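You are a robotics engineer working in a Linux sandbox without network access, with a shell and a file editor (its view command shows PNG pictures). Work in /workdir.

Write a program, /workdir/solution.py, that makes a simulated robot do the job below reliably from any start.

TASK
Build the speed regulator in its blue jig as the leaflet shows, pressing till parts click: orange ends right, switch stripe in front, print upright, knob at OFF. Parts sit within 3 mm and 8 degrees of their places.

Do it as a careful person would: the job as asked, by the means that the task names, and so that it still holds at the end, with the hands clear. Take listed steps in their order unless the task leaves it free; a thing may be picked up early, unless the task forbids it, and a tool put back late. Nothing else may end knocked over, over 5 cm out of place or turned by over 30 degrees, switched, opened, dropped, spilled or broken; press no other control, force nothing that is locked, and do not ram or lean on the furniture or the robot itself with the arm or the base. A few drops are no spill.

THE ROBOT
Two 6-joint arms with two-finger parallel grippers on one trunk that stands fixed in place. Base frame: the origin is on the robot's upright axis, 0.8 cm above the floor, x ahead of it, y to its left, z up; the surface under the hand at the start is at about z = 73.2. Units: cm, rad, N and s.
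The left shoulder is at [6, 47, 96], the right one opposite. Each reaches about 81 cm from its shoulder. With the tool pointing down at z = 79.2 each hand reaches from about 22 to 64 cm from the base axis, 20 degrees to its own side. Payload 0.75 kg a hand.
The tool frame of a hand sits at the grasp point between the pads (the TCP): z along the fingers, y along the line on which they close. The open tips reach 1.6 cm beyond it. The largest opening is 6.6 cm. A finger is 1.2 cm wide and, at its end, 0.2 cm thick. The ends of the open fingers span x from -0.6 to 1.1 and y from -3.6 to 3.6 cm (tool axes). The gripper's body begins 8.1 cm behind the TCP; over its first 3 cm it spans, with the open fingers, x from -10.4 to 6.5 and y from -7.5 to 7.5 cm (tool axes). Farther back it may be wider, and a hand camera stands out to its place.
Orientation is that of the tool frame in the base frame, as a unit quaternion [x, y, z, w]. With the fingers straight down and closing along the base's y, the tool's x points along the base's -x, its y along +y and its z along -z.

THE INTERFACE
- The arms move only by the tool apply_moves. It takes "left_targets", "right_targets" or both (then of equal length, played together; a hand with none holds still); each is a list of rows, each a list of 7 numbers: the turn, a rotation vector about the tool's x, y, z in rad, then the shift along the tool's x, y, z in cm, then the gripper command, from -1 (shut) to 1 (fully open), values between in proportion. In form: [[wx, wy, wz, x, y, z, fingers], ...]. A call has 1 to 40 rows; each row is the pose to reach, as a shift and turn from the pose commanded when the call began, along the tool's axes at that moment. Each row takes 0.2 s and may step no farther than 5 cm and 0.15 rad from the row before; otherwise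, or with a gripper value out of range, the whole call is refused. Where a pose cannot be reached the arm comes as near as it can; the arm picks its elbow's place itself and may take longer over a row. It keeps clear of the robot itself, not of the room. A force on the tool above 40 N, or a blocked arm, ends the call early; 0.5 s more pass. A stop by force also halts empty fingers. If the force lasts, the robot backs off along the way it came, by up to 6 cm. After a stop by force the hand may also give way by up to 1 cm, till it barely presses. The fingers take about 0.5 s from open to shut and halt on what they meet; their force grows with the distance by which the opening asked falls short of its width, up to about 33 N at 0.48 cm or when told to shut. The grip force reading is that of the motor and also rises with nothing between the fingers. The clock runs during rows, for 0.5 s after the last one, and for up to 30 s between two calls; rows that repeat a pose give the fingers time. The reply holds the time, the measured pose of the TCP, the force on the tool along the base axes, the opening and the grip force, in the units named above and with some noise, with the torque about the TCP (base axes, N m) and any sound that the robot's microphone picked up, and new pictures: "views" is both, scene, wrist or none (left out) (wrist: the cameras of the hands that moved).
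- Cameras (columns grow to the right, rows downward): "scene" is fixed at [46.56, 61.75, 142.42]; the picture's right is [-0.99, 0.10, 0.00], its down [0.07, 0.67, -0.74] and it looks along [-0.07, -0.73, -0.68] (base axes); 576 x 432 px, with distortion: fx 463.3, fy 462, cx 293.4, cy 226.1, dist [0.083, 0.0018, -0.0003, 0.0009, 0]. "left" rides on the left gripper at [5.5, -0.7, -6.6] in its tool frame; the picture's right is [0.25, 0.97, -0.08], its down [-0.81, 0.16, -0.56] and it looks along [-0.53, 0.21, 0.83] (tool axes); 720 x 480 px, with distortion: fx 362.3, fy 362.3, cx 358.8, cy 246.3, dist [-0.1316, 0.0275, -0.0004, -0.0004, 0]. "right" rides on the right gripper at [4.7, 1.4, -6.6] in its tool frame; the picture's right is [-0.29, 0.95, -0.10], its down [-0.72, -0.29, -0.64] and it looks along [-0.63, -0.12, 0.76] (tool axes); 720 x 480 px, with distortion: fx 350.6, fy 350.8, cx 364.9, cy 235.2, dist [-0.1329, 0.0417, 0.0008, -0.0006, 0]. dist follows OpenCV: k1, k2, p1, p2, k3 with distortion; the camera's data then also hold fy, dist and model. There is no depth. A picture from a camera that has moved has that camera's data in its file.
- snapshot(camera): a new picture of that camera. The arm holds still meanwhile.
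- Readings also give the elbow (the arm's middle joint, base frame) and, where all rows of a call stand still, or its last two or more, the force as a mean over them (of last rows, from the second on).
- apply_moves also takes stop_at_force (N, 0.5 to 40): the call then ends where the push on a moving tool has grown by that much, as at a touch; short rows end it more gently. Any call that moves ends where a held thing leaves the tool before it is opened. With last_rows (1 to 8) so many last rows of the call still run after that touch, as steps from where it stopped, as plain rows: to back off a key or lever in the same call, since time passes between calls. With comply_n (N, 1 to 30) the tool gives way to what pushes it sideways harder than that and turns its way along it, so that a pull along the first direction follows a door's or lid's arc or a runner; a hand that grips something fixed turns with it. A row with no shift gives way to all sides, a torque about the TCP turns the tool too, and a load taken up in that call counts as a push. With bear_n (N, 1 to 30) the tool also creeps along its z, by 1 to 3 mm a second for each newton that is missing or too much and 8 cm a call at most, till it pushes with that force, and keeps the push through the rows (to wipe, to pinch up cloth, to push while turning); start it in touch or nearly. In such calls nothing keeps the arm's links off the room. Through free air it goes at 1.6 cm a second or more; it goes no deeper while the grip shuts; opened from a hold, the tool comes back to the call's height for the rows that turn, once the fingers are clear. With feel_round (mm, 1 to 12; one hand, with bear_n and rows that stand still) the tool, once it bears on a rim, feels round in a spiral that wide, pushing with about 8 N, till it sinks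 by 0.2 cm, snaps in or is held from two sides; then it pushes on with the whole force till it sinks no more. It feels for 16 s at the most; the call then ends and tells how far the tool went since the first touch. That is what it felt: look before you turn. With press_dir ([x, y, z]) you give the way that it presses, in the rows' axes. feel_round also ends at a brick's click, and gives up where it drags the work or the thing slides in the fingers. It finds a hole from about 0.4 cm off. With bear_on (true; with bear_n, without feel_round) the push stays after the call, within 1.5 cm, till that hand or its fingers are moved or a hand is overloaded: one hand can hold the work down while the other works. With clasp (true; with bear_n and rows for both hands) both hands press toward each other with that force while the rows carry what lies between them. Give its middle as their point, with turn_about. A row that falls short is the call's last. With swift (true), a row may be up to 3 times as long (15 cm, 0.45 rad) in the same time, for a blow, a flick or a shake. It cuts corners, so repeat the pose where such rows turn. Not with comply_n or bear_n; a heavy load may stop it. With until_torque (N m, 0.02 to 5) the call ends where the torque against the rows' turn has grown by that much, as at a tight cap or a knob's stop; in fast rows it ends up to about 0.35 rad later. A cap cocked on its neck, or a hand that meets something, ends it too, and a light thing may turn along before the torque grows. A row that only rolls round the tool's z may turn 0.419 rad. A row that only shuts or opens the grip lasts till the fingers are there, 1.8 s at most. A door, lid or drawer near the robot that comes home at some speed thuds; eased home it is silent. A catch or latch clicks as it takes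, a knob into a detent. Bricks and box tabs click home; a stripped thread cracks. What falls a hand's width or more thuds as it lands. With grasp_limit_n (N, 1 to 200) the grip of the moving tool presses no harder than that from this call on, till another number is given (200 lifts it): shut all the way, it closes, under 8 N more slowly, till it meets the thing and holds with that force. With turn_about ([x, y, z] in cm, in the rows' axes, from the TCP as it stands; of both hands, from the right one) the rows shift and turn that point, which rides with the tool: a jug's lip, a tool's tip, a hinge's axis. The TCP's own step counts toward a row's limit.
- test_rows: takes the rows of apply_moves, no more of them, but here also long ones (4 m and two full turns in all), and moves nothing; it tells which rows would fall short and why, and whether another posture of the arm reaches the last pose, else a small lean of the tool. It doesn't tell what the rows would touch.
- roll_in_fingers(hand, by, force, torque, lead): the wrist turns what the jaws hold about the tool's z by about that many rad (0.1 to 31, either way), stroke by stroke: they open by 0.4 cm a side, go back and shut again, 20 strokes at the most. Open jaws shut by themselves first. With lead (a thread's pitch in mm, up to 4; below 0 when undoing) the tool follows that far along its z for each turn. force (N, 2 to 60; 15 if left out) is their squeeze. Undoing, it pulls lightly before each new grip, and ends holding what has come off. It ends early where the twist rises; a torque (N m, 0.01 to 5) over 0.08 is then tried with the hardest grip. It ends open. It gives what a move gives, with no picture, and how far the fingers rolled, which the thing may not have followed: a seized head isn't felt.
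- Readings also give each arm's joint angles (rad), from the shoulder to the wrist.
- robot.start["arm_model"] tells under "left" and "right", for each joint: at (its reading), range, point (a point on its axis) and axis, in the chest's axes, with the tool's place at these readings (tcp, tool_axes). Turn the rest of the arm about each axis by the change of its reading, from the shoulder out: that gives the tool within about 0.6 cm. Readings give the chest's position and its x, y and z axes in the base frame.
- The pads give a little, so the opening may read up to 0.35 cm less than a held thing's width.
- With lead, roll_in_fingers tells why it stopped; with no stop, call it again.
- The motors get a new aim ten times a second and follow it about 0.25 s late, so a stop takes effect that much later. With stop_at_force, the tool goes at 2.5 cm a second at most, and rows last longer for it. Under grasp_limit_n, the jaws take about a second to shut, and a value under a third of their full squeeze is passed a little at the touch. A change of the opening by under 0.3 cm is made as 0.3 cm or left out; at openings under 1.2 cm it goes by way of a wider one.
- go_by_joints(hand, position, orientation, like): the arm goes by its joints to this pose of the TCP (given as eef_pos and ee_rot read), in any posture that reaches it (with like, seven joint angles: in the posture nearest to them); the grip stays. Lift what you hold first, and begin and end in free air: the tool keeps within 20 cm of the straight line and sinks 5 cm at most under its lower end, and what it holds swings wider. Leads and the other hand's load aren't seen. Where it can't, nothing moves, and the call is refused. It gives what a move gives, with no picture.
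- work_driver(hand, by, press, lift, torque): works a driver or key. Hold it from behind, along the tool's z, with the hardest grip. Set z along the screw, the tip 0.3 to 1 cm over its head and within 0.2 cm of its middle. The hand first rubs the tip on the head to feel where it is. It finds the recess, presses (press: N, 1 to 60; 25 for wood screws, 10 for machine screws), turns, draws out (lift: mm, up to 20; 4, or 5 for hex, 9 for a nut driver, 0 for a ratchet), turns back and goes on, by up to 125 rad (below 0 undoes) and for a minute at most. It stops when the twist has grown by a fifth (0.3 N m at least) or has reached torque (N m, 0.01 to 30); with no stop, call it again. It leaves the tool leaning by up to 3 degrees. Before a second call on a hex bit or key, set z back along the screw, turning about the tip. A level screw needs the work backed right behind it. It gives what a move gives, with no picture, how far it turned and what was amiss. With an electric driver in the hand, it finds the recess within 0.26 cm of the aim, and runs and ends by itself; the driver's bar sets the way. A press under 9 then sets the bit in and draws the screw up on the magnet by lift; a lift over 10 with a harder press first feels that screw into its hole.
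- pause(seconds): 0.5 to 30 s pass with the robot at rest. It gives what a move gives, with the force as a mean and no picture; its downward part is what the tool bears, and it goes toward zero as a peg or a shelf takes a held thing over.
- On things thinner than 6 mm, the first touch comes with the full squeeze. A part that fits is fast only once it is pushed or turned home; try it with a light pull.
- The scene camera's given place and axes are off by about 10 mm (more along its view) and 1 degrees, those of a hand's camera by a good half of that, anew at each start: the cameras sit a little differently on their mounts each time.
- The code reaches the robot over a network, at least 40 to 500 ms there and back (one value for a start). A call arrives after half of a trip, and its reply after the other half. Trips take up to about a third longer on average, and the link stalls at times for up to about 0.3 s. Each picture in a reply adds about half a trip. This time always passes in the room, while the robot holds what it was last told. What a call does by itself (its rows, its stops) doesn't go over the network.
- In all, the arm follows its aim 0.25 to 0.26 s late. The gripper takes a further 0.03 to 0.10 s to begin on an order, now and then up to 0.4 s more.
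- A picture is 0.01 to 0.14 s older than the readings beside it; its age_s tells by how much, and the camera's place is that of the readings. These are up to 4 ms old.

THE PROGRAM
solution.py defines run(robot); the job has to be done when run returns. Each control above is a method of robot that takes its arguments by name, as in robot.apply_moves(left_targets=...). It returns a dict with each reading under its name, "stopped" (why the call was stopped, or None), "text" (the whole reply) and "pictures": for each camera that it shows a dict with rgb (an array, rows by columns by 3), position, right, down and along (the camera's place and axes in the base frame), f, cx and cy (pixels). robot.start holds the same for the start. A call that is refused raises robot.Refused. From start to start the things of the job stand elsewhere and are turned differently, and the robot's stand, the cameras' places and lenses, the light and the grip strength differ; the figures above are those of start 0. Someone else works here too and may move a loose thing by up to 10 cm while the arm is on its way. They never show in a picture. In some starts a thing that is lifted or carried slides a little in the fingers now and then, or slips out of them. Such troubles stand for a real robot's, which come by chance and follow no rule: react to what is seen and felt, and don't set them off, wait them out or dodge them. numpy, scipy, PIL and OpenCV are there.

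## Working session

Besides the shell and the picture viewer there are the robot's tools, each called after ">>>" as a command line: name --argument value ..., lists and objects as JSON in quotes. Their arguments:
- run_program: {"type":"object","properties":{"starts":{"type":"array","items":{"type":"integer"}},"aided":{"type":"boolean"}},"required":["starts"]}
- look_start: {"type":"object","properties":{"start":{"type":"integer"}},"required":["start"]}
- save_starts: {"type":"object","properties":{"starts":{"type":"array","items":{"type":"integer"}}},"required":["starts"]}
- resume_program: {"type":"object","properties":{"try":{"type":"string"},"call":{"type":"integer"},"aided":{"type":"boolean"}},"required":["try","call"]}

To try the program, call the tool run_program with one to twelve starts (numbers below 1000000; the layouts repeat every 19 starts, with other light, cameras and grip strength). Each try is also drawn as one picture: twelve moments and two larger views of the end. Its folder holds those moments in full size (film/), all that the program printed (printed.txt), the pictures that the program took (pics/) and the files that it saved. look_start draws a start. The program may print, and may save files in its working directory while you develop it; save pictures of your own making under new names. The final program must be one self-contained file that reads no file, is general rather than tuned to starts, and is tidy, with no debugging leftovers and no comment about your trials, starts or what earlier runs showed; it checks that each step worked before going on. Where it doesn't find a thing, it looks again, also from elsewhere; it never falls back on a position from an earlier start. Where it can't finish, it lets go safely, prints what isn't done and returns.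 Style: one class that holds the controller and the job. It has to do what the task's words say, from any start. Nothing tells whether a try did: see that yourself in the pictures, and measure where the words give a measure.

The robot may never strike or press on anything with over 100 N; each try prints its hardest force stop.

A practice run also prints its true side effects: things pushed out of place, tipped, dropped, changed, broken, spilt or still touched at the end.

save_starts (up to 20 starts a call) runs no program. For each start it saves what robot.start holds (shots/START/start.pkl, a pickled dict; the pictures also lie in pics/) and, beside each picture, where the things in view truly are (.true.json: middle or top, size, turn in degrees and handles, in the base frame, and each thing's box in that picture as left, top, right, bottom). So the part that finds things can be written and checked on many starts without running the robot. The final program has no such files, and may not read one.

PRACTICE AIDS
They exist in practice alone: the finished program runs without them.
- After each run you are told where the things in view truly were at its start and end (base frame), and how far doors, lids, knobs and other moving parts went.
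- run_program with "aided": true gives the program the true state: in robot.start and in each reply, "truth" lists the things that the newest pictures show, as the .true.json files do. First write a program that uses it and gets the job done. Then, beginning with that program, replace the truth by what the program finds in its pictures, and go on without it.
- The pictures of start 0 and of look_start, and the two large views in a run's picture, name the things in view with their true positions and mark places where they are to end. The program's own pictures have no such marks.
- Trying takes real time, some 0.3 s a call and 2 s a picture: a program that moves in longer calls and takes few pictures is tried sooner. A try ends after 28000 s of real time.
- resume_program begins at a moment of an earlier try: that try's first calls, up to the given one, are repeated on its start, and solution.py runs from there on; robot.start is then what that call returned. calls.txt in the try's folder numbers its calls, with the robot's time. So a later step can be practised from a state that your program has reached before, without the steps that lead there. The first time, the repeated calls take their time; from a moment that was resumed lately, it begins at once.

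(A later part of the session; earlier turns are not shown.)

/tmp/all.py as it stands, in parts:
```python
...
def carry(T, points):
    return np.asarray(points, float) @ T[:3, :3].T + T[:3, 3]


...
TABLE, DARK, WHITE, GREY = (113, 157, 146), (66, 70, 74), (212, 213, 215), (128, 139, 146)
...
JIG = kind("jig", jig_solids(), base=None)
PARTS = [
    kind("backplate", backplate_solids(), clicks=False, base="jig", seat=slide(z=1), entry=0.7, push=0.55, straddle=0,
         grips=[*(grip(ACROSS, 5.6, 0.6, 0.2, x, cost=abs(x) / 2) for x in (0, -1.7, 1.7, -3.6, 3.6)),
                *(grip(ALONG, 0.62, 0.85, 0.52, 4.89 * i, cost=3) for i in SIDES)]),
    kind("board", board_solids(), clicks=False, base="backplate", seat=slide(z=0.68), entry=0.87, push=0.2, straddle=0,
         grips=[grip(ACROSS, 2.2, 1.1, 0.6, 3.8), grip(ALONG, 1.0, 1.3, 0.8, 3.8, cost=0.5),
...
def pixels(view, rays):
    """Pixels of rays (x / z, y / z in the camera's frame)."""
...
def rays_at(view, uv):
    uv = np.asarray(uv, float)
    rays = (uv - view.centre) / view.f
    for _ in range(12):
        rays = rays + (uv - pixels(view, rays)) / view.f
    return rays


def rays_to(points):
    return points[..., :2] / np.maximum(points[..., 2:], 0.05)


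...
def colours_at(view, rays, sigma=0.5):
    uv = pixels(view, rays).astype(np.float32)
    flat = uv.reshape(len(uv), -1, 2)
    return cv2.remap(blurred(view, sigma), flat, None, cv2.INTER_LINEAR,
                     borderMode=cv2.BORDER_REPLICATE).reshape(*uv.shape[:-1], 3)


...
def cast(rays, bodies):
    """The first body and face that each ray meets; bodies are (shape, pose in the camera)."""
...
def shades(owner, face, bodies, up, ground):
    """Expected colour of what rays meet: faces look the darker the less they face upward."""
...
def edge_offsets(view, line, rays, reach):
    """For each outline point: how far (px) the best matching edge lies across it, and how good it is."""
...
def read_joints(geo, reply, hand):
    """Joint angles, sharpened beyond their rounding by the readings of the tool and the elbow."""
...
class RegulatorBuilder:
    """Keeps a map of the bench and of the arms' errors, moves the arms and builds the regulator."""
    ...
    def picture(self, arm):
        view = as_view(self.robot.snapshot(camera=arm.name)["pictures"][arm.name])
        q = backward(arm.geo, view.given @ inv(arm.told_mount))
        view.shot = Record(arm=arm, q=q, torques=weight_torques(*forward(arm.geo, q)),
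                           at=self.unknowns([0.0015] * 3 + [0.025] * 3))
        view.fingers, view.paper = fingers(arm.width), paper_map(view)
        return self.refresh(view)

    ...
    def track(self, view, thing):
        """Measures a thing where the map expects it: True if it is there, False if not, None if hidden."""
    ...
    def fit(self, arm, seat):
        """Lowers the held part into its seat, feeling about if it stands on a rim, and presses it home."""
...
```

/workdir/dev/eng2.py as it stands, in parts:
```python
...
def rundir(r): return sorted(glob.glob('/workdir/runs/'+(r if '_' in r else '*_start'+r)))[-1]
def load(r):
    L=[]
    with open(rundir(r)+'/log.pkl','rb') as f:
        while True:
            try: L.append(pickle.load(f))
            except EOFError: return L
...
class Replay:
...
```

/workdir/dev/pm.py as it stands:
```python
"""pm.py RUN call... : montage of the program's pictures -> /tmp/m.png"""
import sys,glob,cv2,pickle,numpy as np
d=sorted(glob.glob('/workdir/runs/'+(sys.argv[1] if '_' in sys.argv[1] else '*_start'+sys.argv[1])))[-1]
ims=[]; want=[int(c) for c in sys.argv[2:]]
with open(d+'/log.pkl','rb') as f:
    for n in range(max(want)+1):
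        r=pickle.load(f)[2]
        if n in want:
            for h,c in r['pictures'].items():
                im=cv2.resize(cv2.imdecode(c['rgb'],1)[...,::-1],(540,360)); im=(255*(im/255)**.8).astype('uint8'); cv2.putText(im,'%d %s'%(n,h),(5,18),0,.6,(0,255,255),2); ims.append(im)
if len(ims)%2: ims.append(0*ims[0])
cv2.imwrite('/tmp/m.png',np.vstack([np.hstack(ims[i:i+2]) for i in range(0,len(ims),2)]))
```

View /tmp/m.png

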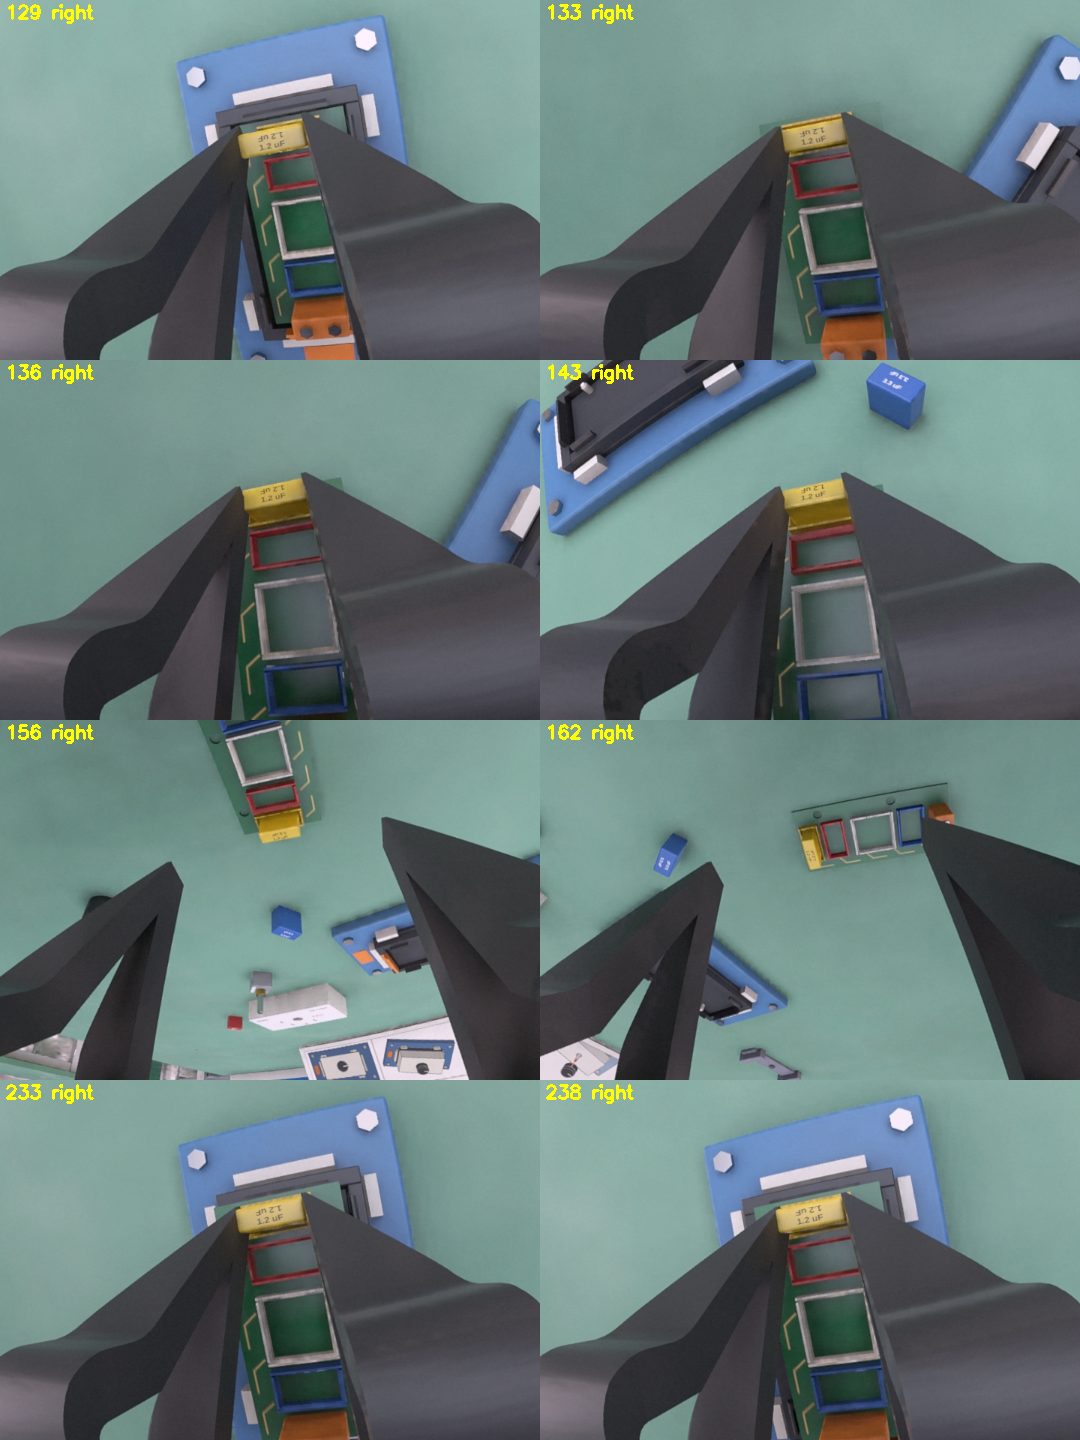

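```bash
cd /workdir && d=runs/025_start213; grep -n 'PLAN knob' $d/trace.txt | head -3; awk '/PLAN knob/{p=1} p' $d/trace.txt | grep -v '\.track' | grep -v nudge | head -75 | cut -c1-170
```

```text
490:542 PLAN knob at[41.09 -11.58 .86] up[-.00 .00 1.00] z[.00 -.00] yaw -65 left cost 3.6 w 2.8 lean 28 seat
513:561 PLAN knob at[37.11 -6.45 1.40] up[-1.00 .00 .00] z[-.41 .91] yaw 115 right cost 11.1 w 2.8 lean 36 stop [38 15] up[-.17 -.00 .99]
546:592 PLAN knob at[38.65 14.99 .87] up[-.00 -.00 1.00] z[-.00 .00] yaw 62 left cost 2.2 w 2.8 lean 16 seat
542 PLAN knob at[41.09 -11.58 .86] up[-.00 .00 1.00] z[.00 -.00] yaw -65 left cost 3.6 w 2.8 lean 28 seat
545   track knob True 0.84 0.70 1.00 [-.4 .3 .9][-.05 -.04 -.03]
547   track jig None 0.41 0.46 0.01 [.0 -.0 .0][-.02 -.00 .01]
547   track knob True 0.98 0.49 1.00 [-1.4 .4 .9][-.05 -.06 -.05]
548   descend x1  [.09 -.02 .20]
550     grip tipz 0.52  F [-3 5 2] w 2.69
551   load 0.73 [-.1 .2 .9][-.05 -.01 -.03] -> [-.1 .1 .9][-.04 -.01 -.00] 
555   SLID 0.85 [-.2 .3 3.2][.05 .01 -.05] -> [-.0 .0 3.1][.05 .02 -.00] [1.4 -3.5 .8]
556    !! TESTDROP row 27 z 5.64 w 0.0
557   DROPPED knob
559   marks False [.0 .0] 
559  find knob True 0.61 at[37.14 -6.87 .98] up[-1.00 .03 .01] z[-.41 .91] yaw 116
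561   track knob True 0.70 0.85 1.00 [-.5 -.4 -1.7][-.30 -.22 .27]
561  find knob False 0.43 
561  EXAMINED at[37.11 -6.45 1.40] up[-1.00 .00 .00] z[-.41 .91] yaw 115 TRUE[36.7 -6.5 1.2] yaw -156.0 tilt 89
561 PLAN knob at[37.11 -6.45 1.40] up[-1.00 .00 .00] z[-.41 .91] yaw 115 right cost 11.1 w 2.8 lean 36 stop [38 15] up[-.17 -.00 .99]
564   track knob True 0.86 0.80 1.00 [.5 .4 -.0][.08 -.01 -.07]
566   track jig None 0.40 0.77 0.16 [.4 .1 -.0][-.05 -.04 -.07]
566   track knob True 0.94 0.83 1.00 [-.0 .3 -.0][.15 -.05 -.02]
568   descend x2  [-.02 .06 -.02]
570     grip tipz 0.95  F [-0 0 3] w 2.69
571   load 0.90 [-.2 -.0 .9][.08 -.02 -.00] -> [-.1 .0 .8][.00 -.00 .01] 
574   load [.7 .0 .4]
575   descend x1  [.09 -.14 .01]
576   load [.7 .0 .3]
581     grip z 0.48  F [1 1 -1] w 4.19
585   track knob True 0.63 0.74 1.00 [-1.6 .1 1.4][.34 -.17 -.05]
585  find knob False 0.51 
585   marks False [1.0 .0] 
587   track knob True 0.63 0.77 1.00 [1.1 .6 1.7][-.11 .18 -.07]
587  find knob False 0.50 
587   marks False [1.0 .0] 
590   track jig None 0.00 0.54 0.03 [.0 .0 .0][.00 .00 .00]
590   track knob True 0.68 0.71 1.00 [-1.7 1.9 -2.7][.04 .08 -.06]
590  find knob False 0.46 
590   marks False [1.0 .0] 
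592   track knob True 0.69 0.83 1.00 [-.6 1.1 .2][-.12 -.02 -.13]
592  find knob False 0.47 
592   marks False [.0 .0] 
592  EXAMINED at[38.65 14.99 .87] up[-.00 -.00 1.00] z[-.00 .00] yaw 62 TRUE[38.1 15.1 .7] yaw -176.0 tilt 180
592 PLAN knob at[38.65 14.99 .87] up[-.00 -.00 1.00] z[-.00 .00] yaw 62 left cost 2.2 w 2.8 lean 16 seat
594   track jig None 0.44 0.75 0.13 [.0 -.2 .1][-.04 -.00 .05]
594   track knob True 0.66 0.51 1.00 [2.0 -.1 -.4][.03 -.02 -.08]
594   marks False [1.0 .0] 
596   track knob True 0.62 0.63 1.00 [-.9 .1 .6][.01 -.02 .05]
596   marks False [1.0 .0] 
597   descend x1  [.09 .06 .11]
599     grip tipz 0.51  F [-4 2 5] w 2.69
600   load 0.46 [.1 -1.4 1.5][.01 .01 -.03] -> [.2 -.6 1.4][.02 .02 -.00] 
603   load [.0 .7 .6]
608   descend x5  [.07 -.06 -.05]
609   load [.0 .0 .6]
617   descend x8  [-.22 .06 -.08]
618   load [.0 .0 .5]
622   descend x4  [-.00 -.01 .03]
623   load [.0 .0 .6]
626   load [.0 .0 .6]
629   load [.0 .7 .6]
632   descend x3  [.01 .02 -.14]
633   load [.0 .7 .6]
636   load [.0 .0 .6]
638   press False 9/.01 16/-.02 [.5 -.3 .1][.11 .19 1.13] [-3 3 15]
641   load [.0 .7 .6]
646   descend x5  [-.01 .03 -.12]
647   load [.0 .7 .5]
650   load [.0 .7 .6]
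653   press False 12/-.01 14/-.01 18/-.02 [.3 -.1 .2][.02 .14 1.13] [2 -2 18]
657   load [.0 .7 .5]
665   descend x8  [.15 -.02 .19]
666   load [.0 .7 .6]
672   descend x6  [-.05 .05 .02]
673   SLID 0.54 [-3.9 .1 -3.0][.06 .12 -.05] -> [-3.6 .5 -2.8][.06 .10 -.10] [1.4 -4.2 .4]
676   SLID 0.52 [3.6 -1.0 4.6][.04 .07 -.02] -> [3.7 -.9 4.5][.04 .07 -.02] [2.1 -4.2 .2]
676   track jig None 0.35 0.72 0.10 [.1 -.0 .0][-.06 -.06 .00]
676   track backpl None 0.99 0.58 0.03 [-.0 .0 -.1][-.00 .03 .02]
```

```bash
cd /workdir && d=runs/025_start214; awk '/PLAN switch/{p=1} p' $d/trace.txt | grep -v '\.track' | grep -v nudge | head -50 | cut -c1-170
```

```text
268 PLAN switch at[47.96 -17.83 2.00] up[.00 -.00 1.00] z[.00 .00] yaw -69 right cost 4.0 w 2.0 lean 4 stop [28 0] up[-.00 -.00 1.00]
270   track switch True 0.54 0.48 1.00 [.2 .2 -.6][.03 .02 .02]
272   track switch True 0.53 0.47 1.00 [.3 .0 -.4][-.02 .01 .07]
274   descend x2  [.05 .09 .18]
276     grip tipz 0.43  F [0 0 2] w 1.88
277   load 0.57 [.0 .2 -.0][-.01 -.02 .01] -> [.0 .1 .0][-.01 -.01 -.01] 
280   load [.0 .0 .8]
281   descend x1  [-.05 -.19 .00]
282   load [.0 .0 .7]
287     grip z 0.02  F [0 2 1] w 3.38
288 PLAN switch at[28.36 -.20 2.00] up[-.00 -.00 1.00] z[.00 -.00] yaw -60 left cost 1.6 w 2.0 lean 4 seat
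291   track switch True 0.60 0.59 1.00 [-.4 .1 .4][.07 .03 -.10]
293   track switch True 0.51 0.58 1.00 [.0 -.1 -.1][-.01 .04 .00]
294   descend x1  [.06 -.07 .12]
296     grip tipz 0.67  F [0 -1 5] w 1.88
297   load 0.43 [-.2 -1.2 .4][.07 -.01 -.00] -> [-.1 -.7 .2][.06 -.01 .00] 
299    !! TESTDROP row 9 z 6.79 w 0.0
300   DROPPED switch
302  find switch False 0.18 
304  find switch True 0.22 at[37.55 9.38 1.00] up[-1.00 -.00 -.00] z[.77 .64] yaw 40
306   track jig None 0.00 0.46 0.02 [.0 .0 .0][-.00 .00 .00]
306   track switch None 0.30 0.39 1.00 [1.6 .3 .2][.06 .08 -.05]
306  find switch False 0.11 
306  EXAMINED lost TRUE[37.4 9.2 1.0] yaw 39.0 tilt 90
308  find switch True 0.21 at[37.53 9.38 1.00] up[-1.00 -.00 -.00] z[.78 .63] yaw 39
310   track switch None 0.30 0.40 1.00 [-.7 .4 -.0][.03 -.00 -.00]
310  find switch False 0.12 
310  EXAMINED lost TRUE[37.4 9.2 1.0] yaw 39.0 tilt 90
312  find switch False 0.17 
314  find switch True 0.27 at[37.54 9.36 1.00] up[-1.00 -.00 -.00] z[.78 .62] yaw 39
316   track switch None 0.30 0.39 1.00 [-.3 .4 .1][.06 .00 -.04]
316  find switch False 0.12 
316  EXAMINED lost TRUE[37.4 9.2 1.0] yaw 39.0 tilt 90
318  find switch True 0.21 at[37.54 9.37 1.00] up[-1.00 -.00 -.00] z[.78 .62] yaw 38
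320   track switch None 0.28 0.39 1.00 [-.6 .4 -.1][.04 -.00 -.06]
320  find switch False 0.12 
320  EXAMINED lost TRUE[37.4 9.2 1.0] yaw 39.0 tilt 90
322  find switch False 0.15 
324  find switch True 0.27 at[37.53 9.38 1.00] up[-1.00 -.00 -.00] z[.77 .64] yaw 40
326   track switch None 0.28 0.40 1.00 [.3 .5 -.1][.02 .01 -.02]
326  find switch False 0.12 
326  EXAMINED lost TRUE[37.4 9.2 1.0] yaw 39.0 tilt 90
328  find switch True 0.19 at[36.93 9.62 1.96] up[-.99 .02 -.14] z[.81 .57] yaw 36
330   track switch False 0.28 0.30 1.00 [-4.6 -2.2 -1.6][1.10 -.71 .33]
330  find switch False 0.10 
330  EXAMINED lost TRUE[37.4 9.2 1.0] yaw 39.0 tilt 90
332  find switch False 0.12 
334  find switch True 0.27 at[37.51 9.40 1.00] up[-1.00 .00 -.00] z[.76 .65] yaw 40
336   track switch None 0.31 0.39 1.00 [.7 .4 -.3][.06 .01 -.04]
336  find switch False 0.07 
```

```bash
cd /workdir && export OMP_NUM_THREADS=1 OPENBLAS_NUM_THREADS=1; python3 dev/pm.py 025_start213 559 561 564 566 585 587; cp /tmp/m.png /tmp/m1.png; python3 dev/pm.py 025_start214 293 304 306 310; python3 -c "
import cv2,numpy as np
cv2.imwrite('/tmp/m.png',np.vstack([cv2.imread('/tmp/m1.png'),cv2.imread('/tmp/m.png')]))"; cat dev/eng2.py dev/rep.py
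```

```text
import sys,pickle,json,time,glob,os
for f in sorted(glob.glob('/workdir/src/*.py')): pass
exec(compile(''.join(open(f).read() for f in sorted(glob.glob('/workdir/src/*.py'))),'/tmp/all.py','exec'))
open('/tmp/all.py','w').write(''.join(open(f).read() for f in sorted(glob.glob('/workdir/src/*.py'))))
from lg import mont
cv2.setNumThreads(1)
np.set_printoptions(precision=3,suppress=True,linewidth=170)
def rundir(r): return sorted(glob.glob('/workdir/runs/'+(r if '_' in r else '*_start'+r)))[-1]
def load(r):
    L=[]
    with open(rundir(r)+'/log.pkl','rb') as f:
        while True:
            try: L.append(pickle.load(f))
            except EOFError: return L
def dec(rep):
    r=dict(rep); r['pictures']={h:dict(c,rgb=cv2.imdecode(c['rgb'],1)) for h,c in rep['pictures'].items()}; return r
class End(BaseException): pass
class Replay:
    class Refused(Exception): pass
    def __init__(s,r,upto=None):
        s.L=load(r)[:upto]; s.n=0; s.start=s.last=dec(s.L[0][2]); s.truth={t['name']:t for t in s.start.get('truth') or []}
    def __getattr__(s,name):
        def call(**kw):
            s.n+=1
            if s.n>=len(s.L): raise End('log over')
            if s.L[s.n][0]!=name or set(kw)!=set(s.L[s.n][1]): raise End('diverged at %d: %s vs %s'%(s.n,name,s.L[s.n][0]))
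            s.last=rep=dec(s.L[s.n][2])
            for t in rep.get('truth') or []: s.truth[t['name']]=t
            return rep
        return call
def draw(v,items,sc=2,box=None,others=(),pad=12):
    pts=[]
    for k,(form,T) in enumerate(items):
        l=outline(v,form,T,list(others)+[i for j,i in enumerate(items) if j!=k],spacing=3,most=3000); pts.append(pixels(v,rays_to(carry(T,l.points))))
    P=np.vstack(pts)
    if box is None:
        lo=np.maximum(P.min(0)-pad,0).astype(int); hi=np.minimum(P.max(0)+pad,v.size).astype(int)
    else: lo,hi=np.array(box[:2]),np.array(box[2:])
    if sc>20: sc=sc/max(hi-lo)
    im=cv2.resize(np.float32(v.rgb[lo[1]:hi[1],lo[0]:hi[0]]),None,fx=sc,fy=sc,interpolation=cv2.INTER_CUBIC)
    im=np.ascontiguousarray((255*(im.clip(0,255)/255)**.75).astype('uint8'))
    for k,P in enumerate(pts):
        for p in P: cv2.circle(im,tuple(int(x) for x in ((p-lo+.5)*sc-.5)*16),14,[(255,0,255),(255,255,0),(0,255,255),(255,0,0)][k%4],-1,cv2.LINE_AA,4)
    return im
KINDS={k.name:k for k in (JIG,*PARTS)}
_L={}
def logof(r):
    if r not in _L: _L.clear(); _L[r]=load(r)
    return _L[r]
def tracks(r): return pickle.load(open('/tmp/tr_%s.pkl'%r,'rb'))
def tview(r,t):
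    v=as_view(dec(logof(r)[t['n']][2])['pictures'][t['hand']]); v.camera=t['camera']; v.up=v.camera[2,:3]
    v.blinds=[(fingers(t['width']),inv(t['mount']))]; v.known=[(KINDS[n].form,T) for n,T in t['others'].items() if T[2,3]>1]
    return v
def bundle(make,par,free,obs,iters=6,sig=0.3,reaches=(3,2),verbose=True):
    """obs: list of Record(view,T,prior,anchor,others,arg). Fits shape parameters."""
    p0=dict(par)
    for it in range(iters):
        H=np.eye(len(free))/sig**2; g=H@np.array([par[k]-p0[k] for k in free]); cache={}
        for o in obs:
            key=getattr(o,'arg',None)
            if key not in cache:
                mk=(lambda p:make(Record(**p))) if key is None else (lambda p:make(Record(**p),key))
                cache[key]=(mk(par),[mk({**par,k:par[k]+1e-4}) for k in free])
            form,dforms=cache[key]
            f=refine(o.view,form,o.T,o.prior,o.others,reaches,o.anchor); o.T=f.T; o.fit=f
            if f.score<0.35: continue
            l=f.line; err,J=edge_errors(o.view,l,f.T,f.targets); w=f.weights
            def pts(s): E=s.edges[l.edge]; return s.corners[E[:,1]]*(1-l.back[:,None])+s.corners[E[:,0]]*l.back[:,None]+s.rounding[l.edge,None]*l.bend
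            b0=pts(form); K=np.array([((pts(s)-b0)/1e-4*J[:,3:]).sum(1) for s in dforms]).T
            A=np.linalg.inv(J.T@(w[:,None]*J)+o.prior); Bm=K.T@(w[:,None]*J)
            H+=K.T@(w[:,None]*K)-Bm@A@Bm.T; g+=K.T@(w*err)-Bm@A@(J.T@(w*err)+o.prior@to_six(inv(o.anchor)@f.T))
        d=-np.linalg.solve(H,g)
        for k,x in zip(free,d): par[k]=float(par[k]+x)
    sd=np.sqrt(np.diag(np.linalg.inv(H)))
    if verbose:
        print(' '.join('%s=%.3f(%.3f)'%(k,par[k],s) for k,s in zip(free,sd))); print('scores',np.round([o.fit.score for o in obs],2))
    return par
"""Replays a run with the code that made it; keeps every track call in /tmp/tr_RUN.pkl"""
import sys,os,pickle
from eng2 import Replay,End,rundir
r=sys.argv[1]; ns={}
os.chdir('/tmp')
src=open(rundir(r)+'/solution.py').read()
exec(compile(src,rundir(r)+'/solution.py','exec'),ns)
R=Replay(r); b=ns['Traced'](R); out=[]; b.keeping=False
pic=b.picture
def picture(arm):
    v=pic(arm); v.n=R.n; return v
b.picture=picture
def hook(view,thing,T0,res):
    f=getattr(thing,'fit',None)
    if f: out.append(dict(n=view.n,hand=view.shot.arm.name,name=thing.name,state=thing.state,T0=T0,T=f.T,res=res,score=f.score,mount=view.shot.arm.mount,width=view.shot.arm.width,camera=view.camera,level=b.level(),
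        others={t.name:ns['inv'](view.camera)@b.where(t) for t in b.things.values() if t.state!='lost' and t is not thing}))
b.hook=hook
try: b.build()
except (End,Exception) as e: print(repr(e))
pickle.dump(out,open('/tmp/tr_%s.pkl'%r,'wb')); print(len(out))
```

View /tmp/m.png

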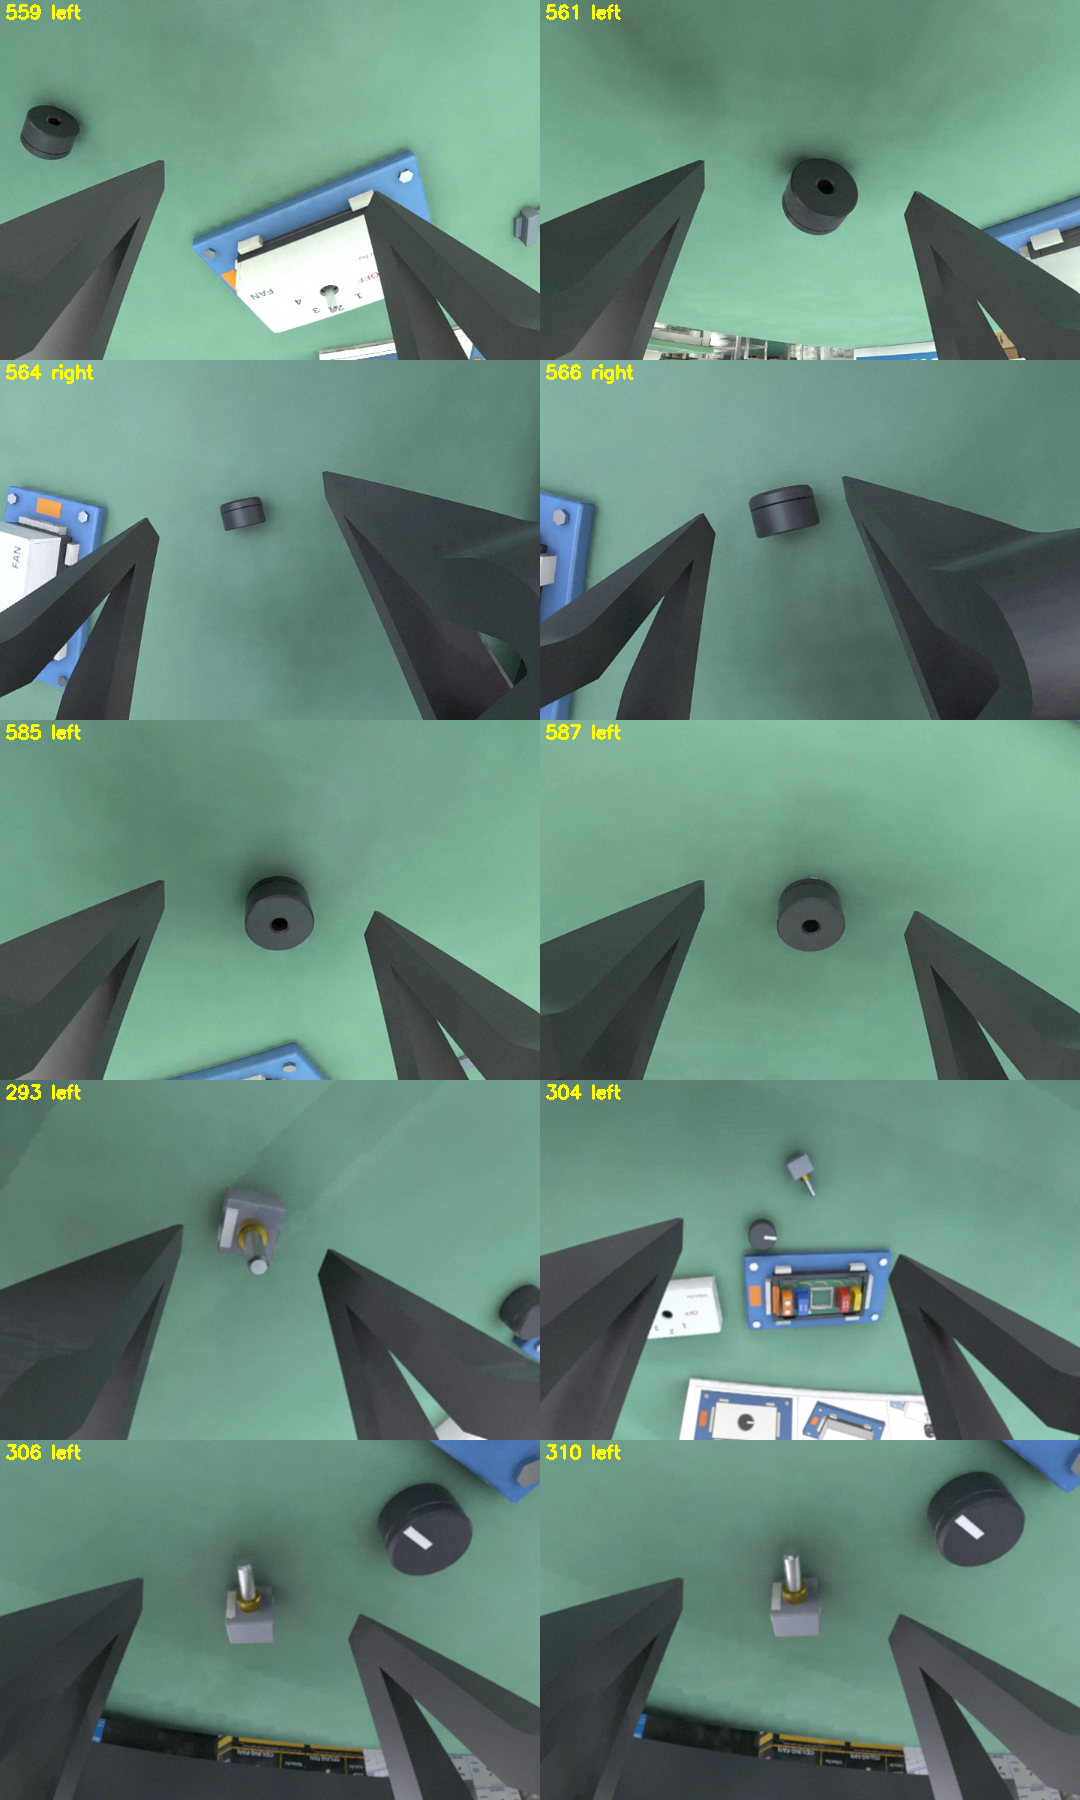

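```bash
cd /workdir/dev && export OMP_NUM_THREADS=1 OPENBLAS_NUM_THREADS=1; cat > st.py <<'EOF'
"""helper: a builder (current source) at a saved state of a run, replaying from there"""
from eng2 import *
def at_state(r,n):
    R=Replay(r); b=RegulatorBuilder.__new__(RegulatorBuilder)
    vars(b).update(pickle.load(open(rundir(r)+'/state_%d.pkl'%n,'rb'))); b.robot=R; R.n=n
    for k in (JIG,*PARTS): vars(b.things[k.name]).update(vars(k))
    return b
def pic_at(b,n):
    R=b.robot
    for k in range(1,n):
        if R.L[k][0]=='apply_moves':
            for a in b.arms:
                if a.name+'_targets' in R.L[k][1]: a.last=k
    for a in b.arms:
        if hasattr(a,'last'): rep=R.L[a.last][2]; a.q=read_joints(a.geo,rep,a.name); a.width=rep[a.name+'_grip_width']
    R.n=n-1; hand=R.L[n][1]['camera']
    return b.picture(b.arms[hand=='right'])
EOF
cat > t1.py <<'EOF'
from st import *
ims=[]
for r,s,n in (('025_start214',304,306),('025_start214',288,293),('025_start214',268,272)):
    b=at_state(r,s); p=b.things['switch']; v=pic_at(b,n); print(b.track(v,p),p.fit.score,p.fit.agreement)
    f=p.fit; l=f.line; rays=rays_to(carry(f.T,l.points)); off,q=edge_offsets(v,l,rays,2)
    P=pixels(v,rays); lo=(P.min(0)-15).astype(int); hi=lo+140
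    im=cv2.resize(v.rgb[lo[1]:hi[1],lo[0]:hi[0]],None,fx=4,fy=4,interpolation=cv2.INTER_CUBIC).clip(0,255).astype('uint8'); raw=im.copy()
    for pp,qq in zip(P,q): cv2.circle(im,tuple(int(x) for x in (pp-lo+.5)*4),2,(int(255*(1-min(1.5*qq,1))),int(255*min(1.5*qq,1)),0),-1)
    uv=np.stack(np.meshgrid(np.arange(lo[0],hi[0],.25),np.arange(lo[1],hi[1],.25)),-1); ry=rays_at(v,uv).reshape(-1,2)
    ow,fa=cast(ry,[(p.form,f.T)]); mod=shades(ow,fa,[(p.form,f.T)],v.up,TABLE).reshape(560,560,3).astype('uint8')
    seen=colours_at(v,rays_at(v,uv)).reshape(-1,3)
    print('table',np.median(seen[ow<0],0),[(k,np.median(seen[(ow==0)&(fa==k)],0),mod.reshape(-1,3)[(ow==0)&(fa==k)][0]) for k in range(8) if ((ow==0)&(fa==k)).sum()>100])
    ims.append(np.hstack([im,mod]))
cv2.imwrite('/tmp/m.png',cv2.resize(np.vstack(ims),None,fx=.7,fy=.7,interpolation=cv2.INTER_AREA)[...,::-1])
EOF
python3 t1.py
```

```text
None 0.2988272788665989 0.38832948
table [64.935 93.999 80.866] [(1, array([77.033, 84.015, 89.126], dtype=float32), array([73, 84, 82], dtype=uint8)), (5, array([111.995, 118.896, 132.61 ], dtype=float32), array([127, 138, 145], dtype=uint8)), (7, array([48.256, 55.156, 59.884], dtype=float32), array([122, 129, 122], dtype=uint8))]
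True 0.5124550912969699 0.57591236
table [ 75.857 114.347  99.419] [(1, array([ 81.521,  91.464, 102.598], dtype=float32), array([127, 138, 145], dtype=uint8)), (2, array([57.708, 69.694, 69.598], dtype=float32), array([74, 84, 83], dtype=uint8)), (5, array([68.815, 79.72 , 84.084], dtype=float32), array([74, 84, 83], dtype=uint8)), (7, array([149.07 , 155.322, 165.504], dtype=float32), array([211, 212, 214], dtype=uint8))]
True 0.5235385579768809 0.46835327
table [ 86.268 119.158 116.106] [(1, array([ 97.745, 102.439, 123.789], dtype=float32), array([127, 138, 145], dtype=uint8)), (2, array([ 89.67 ,  93.152, 110.489], dtype=float32), array([73, 84, 82], dtype=uint8)), (5, array([ 96.396, 109.226, 120.891], dtype=float32), array([74, 84, 83], dtype=uint8)), (7, array([160.062, 157.579, 177.882], dtype=float32), array([211, 212, 214], dtype=uint8))]
```

View /tmp/m.png

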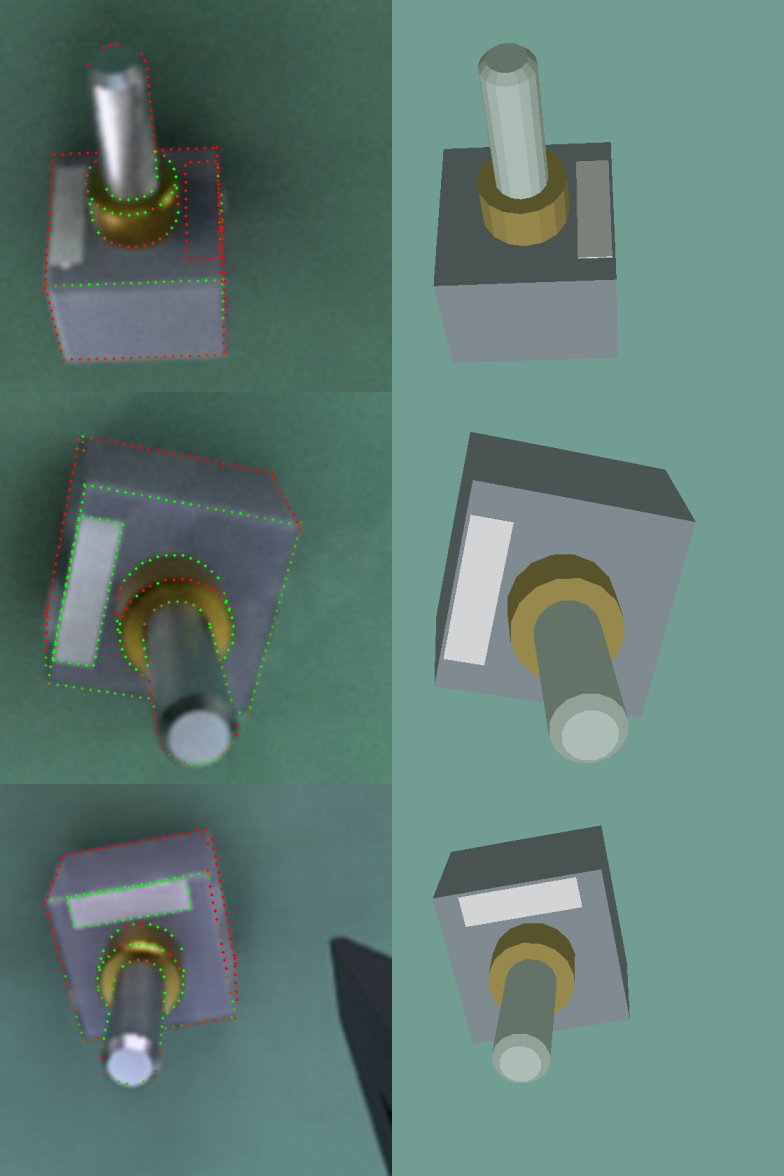

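```bash
cd /workdir/dev && ls; grep -l print_on_top *.py; cat pr.py; cat ed.py; ls /tmp/tr_*; cp -r /workdir/src /tmp/src_025
```

```text
base.py
cmdd.py
col.py
ctl.py
ctl0.py
dbg.py
desc.py
desc2.py
det.py
drops.py
ed.py
eng.py
eng2.py
expl.py
fing.pkl
fing.py
fitm.py
he_005_start1.npy
he_005_start12.npy
he_005_start16.npy
he_005_start2.npy
he_005_start9.npy
jc.py
jigs.json
jigs.py
kin.pkl
kin.py
kinfit.py
lay.py
laytab.py
leaf.py
lg.py
mklay.py
mod.py
mont.py
par.json
pl.py
pm.py
pose_backplate.pkl
pose_blue.pkl
pose_board.pkl
pose_cover.pkl
pose_jig.pkl
pose_knob.pkl
pose_red.pkl
pose_switch.pkl
pose_yellow.pkl
pr.py
pt.py
pt2.py
rec.py
rep.py
sm.sh
st.py
t.py
t1.py
tru.py
x_base.py
x_survey.py
pr.py
from eng2 import *
out=[]
for r in sorted(os.listdir('../runs')):
    if r[:3] not in('023','024'): continue
    for t in tracks(r):
        if t['state']=='loose' and t['res'] and ('cap' in t['name'] or t['name']=='knob'):
            v=tview(r,t); p=KINDS[t['name']]
            for k in range(4) if 'cap' in t['name'] else [0]:
                size=p.size[[0,2,1]] if k%2 else p.size
                q=Record(size=size,form=shape([block(0,0,size[0]/2,size[1]/2,0,size[2],RED)])) if k else p
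                T=t['T']@slide(z=p.size[2]/2)@spin(x=k*np.pi/2)@slide(z=-size[2]/2)
                c=print_on_top(v,q,T,v.blinds+v.known)
                if c and c[1]>0.15: out.append((t['name'],k>0,r,t['n'],*c))
            if 'cap' in t['name']:
              for s in (1,-1):
                size=np.array([p.size[0],2,p.size[0]]); q=Record(size=size,form=shape([block(0,0,size[0]/2,1,0,size[2],RED)]))
                c=print_on_top(v,q,t['T']@slide(z=p.size[2]/2)@spin(y=s*np.pi/2)@slide(z=-size[2]/2),v.blinds+v.known)
                if c and c[1]>0.15: out.append((t['name'],True,r,t['n'],*c))
pickle.dump(out,open('/tmp/pr.pkl','wb'))
for n in sorted({o[0] for o in out}):
    for blank in (0,1):
        for lo,hi,a,b in((.2,.4,0,13),(.4,1.1,0,13),(.4,1.1,13,19)):
            c=np.array([o[4] for o in out if o[0]==n and o[1]==blank and lo<=o[5]<hi and a<o[6]<b])
            if len(c): print(n[:6],'blank' if blank else 'print',lo,b,len(c),np.percentile(c,[0,10,50,90,100]))
def sub(p,*pairs):
    p='/workdir/'+(p if '/' in p else 'src/'+p)+'.py'; s=open(p).read()
    for a,b in zip(pairs[::2],pairs[1::2]):
        assert s.count(a)==1,(p,a,s.count(a)); s=s.replace(a,b)
    open(p,'w').write(s)
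def redef(p,name,new):
    """replaces the function or method of that name"""
    import re
    p='/workdir/'+(p if '/' in p else 'src/'+p)+'.py'; s=open(p).read()
    m=re.search(r'^( *)def %s\(.*\n(?:\n*\1 .*\n)*'%name,s,re.M); assert m,name
    end=m.end()
    if not new: end+=len(re.match(r'\n*',s[end:]).group())
    open(p,'w').write(s[:m.start()]+new.lstrip('\n')+s[end:])
/tmp/tr_017_start24.pkl
/tmp/tr_018_start24.pkl
/tmp/tr_018_start27.pkl
/tmp/tr_023_start13.pkl
/tmp/tr_023_start18.pkl
/tmp/tr_023_start4.pkl
/tmp/tr_023_start6.pkl
/tmp/tr_024_start200.pkl
/tmp/tr_024_start201.pkl
/tmp/tr_024_start202.pkl
/tmp/tr_024_start203.pkl
/tmp/tr_024_start204.pkl
/tmp/tr_024_start205.pkl
/tmp/tr_024_start206.pkl
/tmp/tr_024_start207.pkl
/tmp/tr_024_start208.pkl
/tmp/tr_024_start209.pkl
/tmp/tr_024_start210.pkl
/tmp/tr_024_start211.pkl
```

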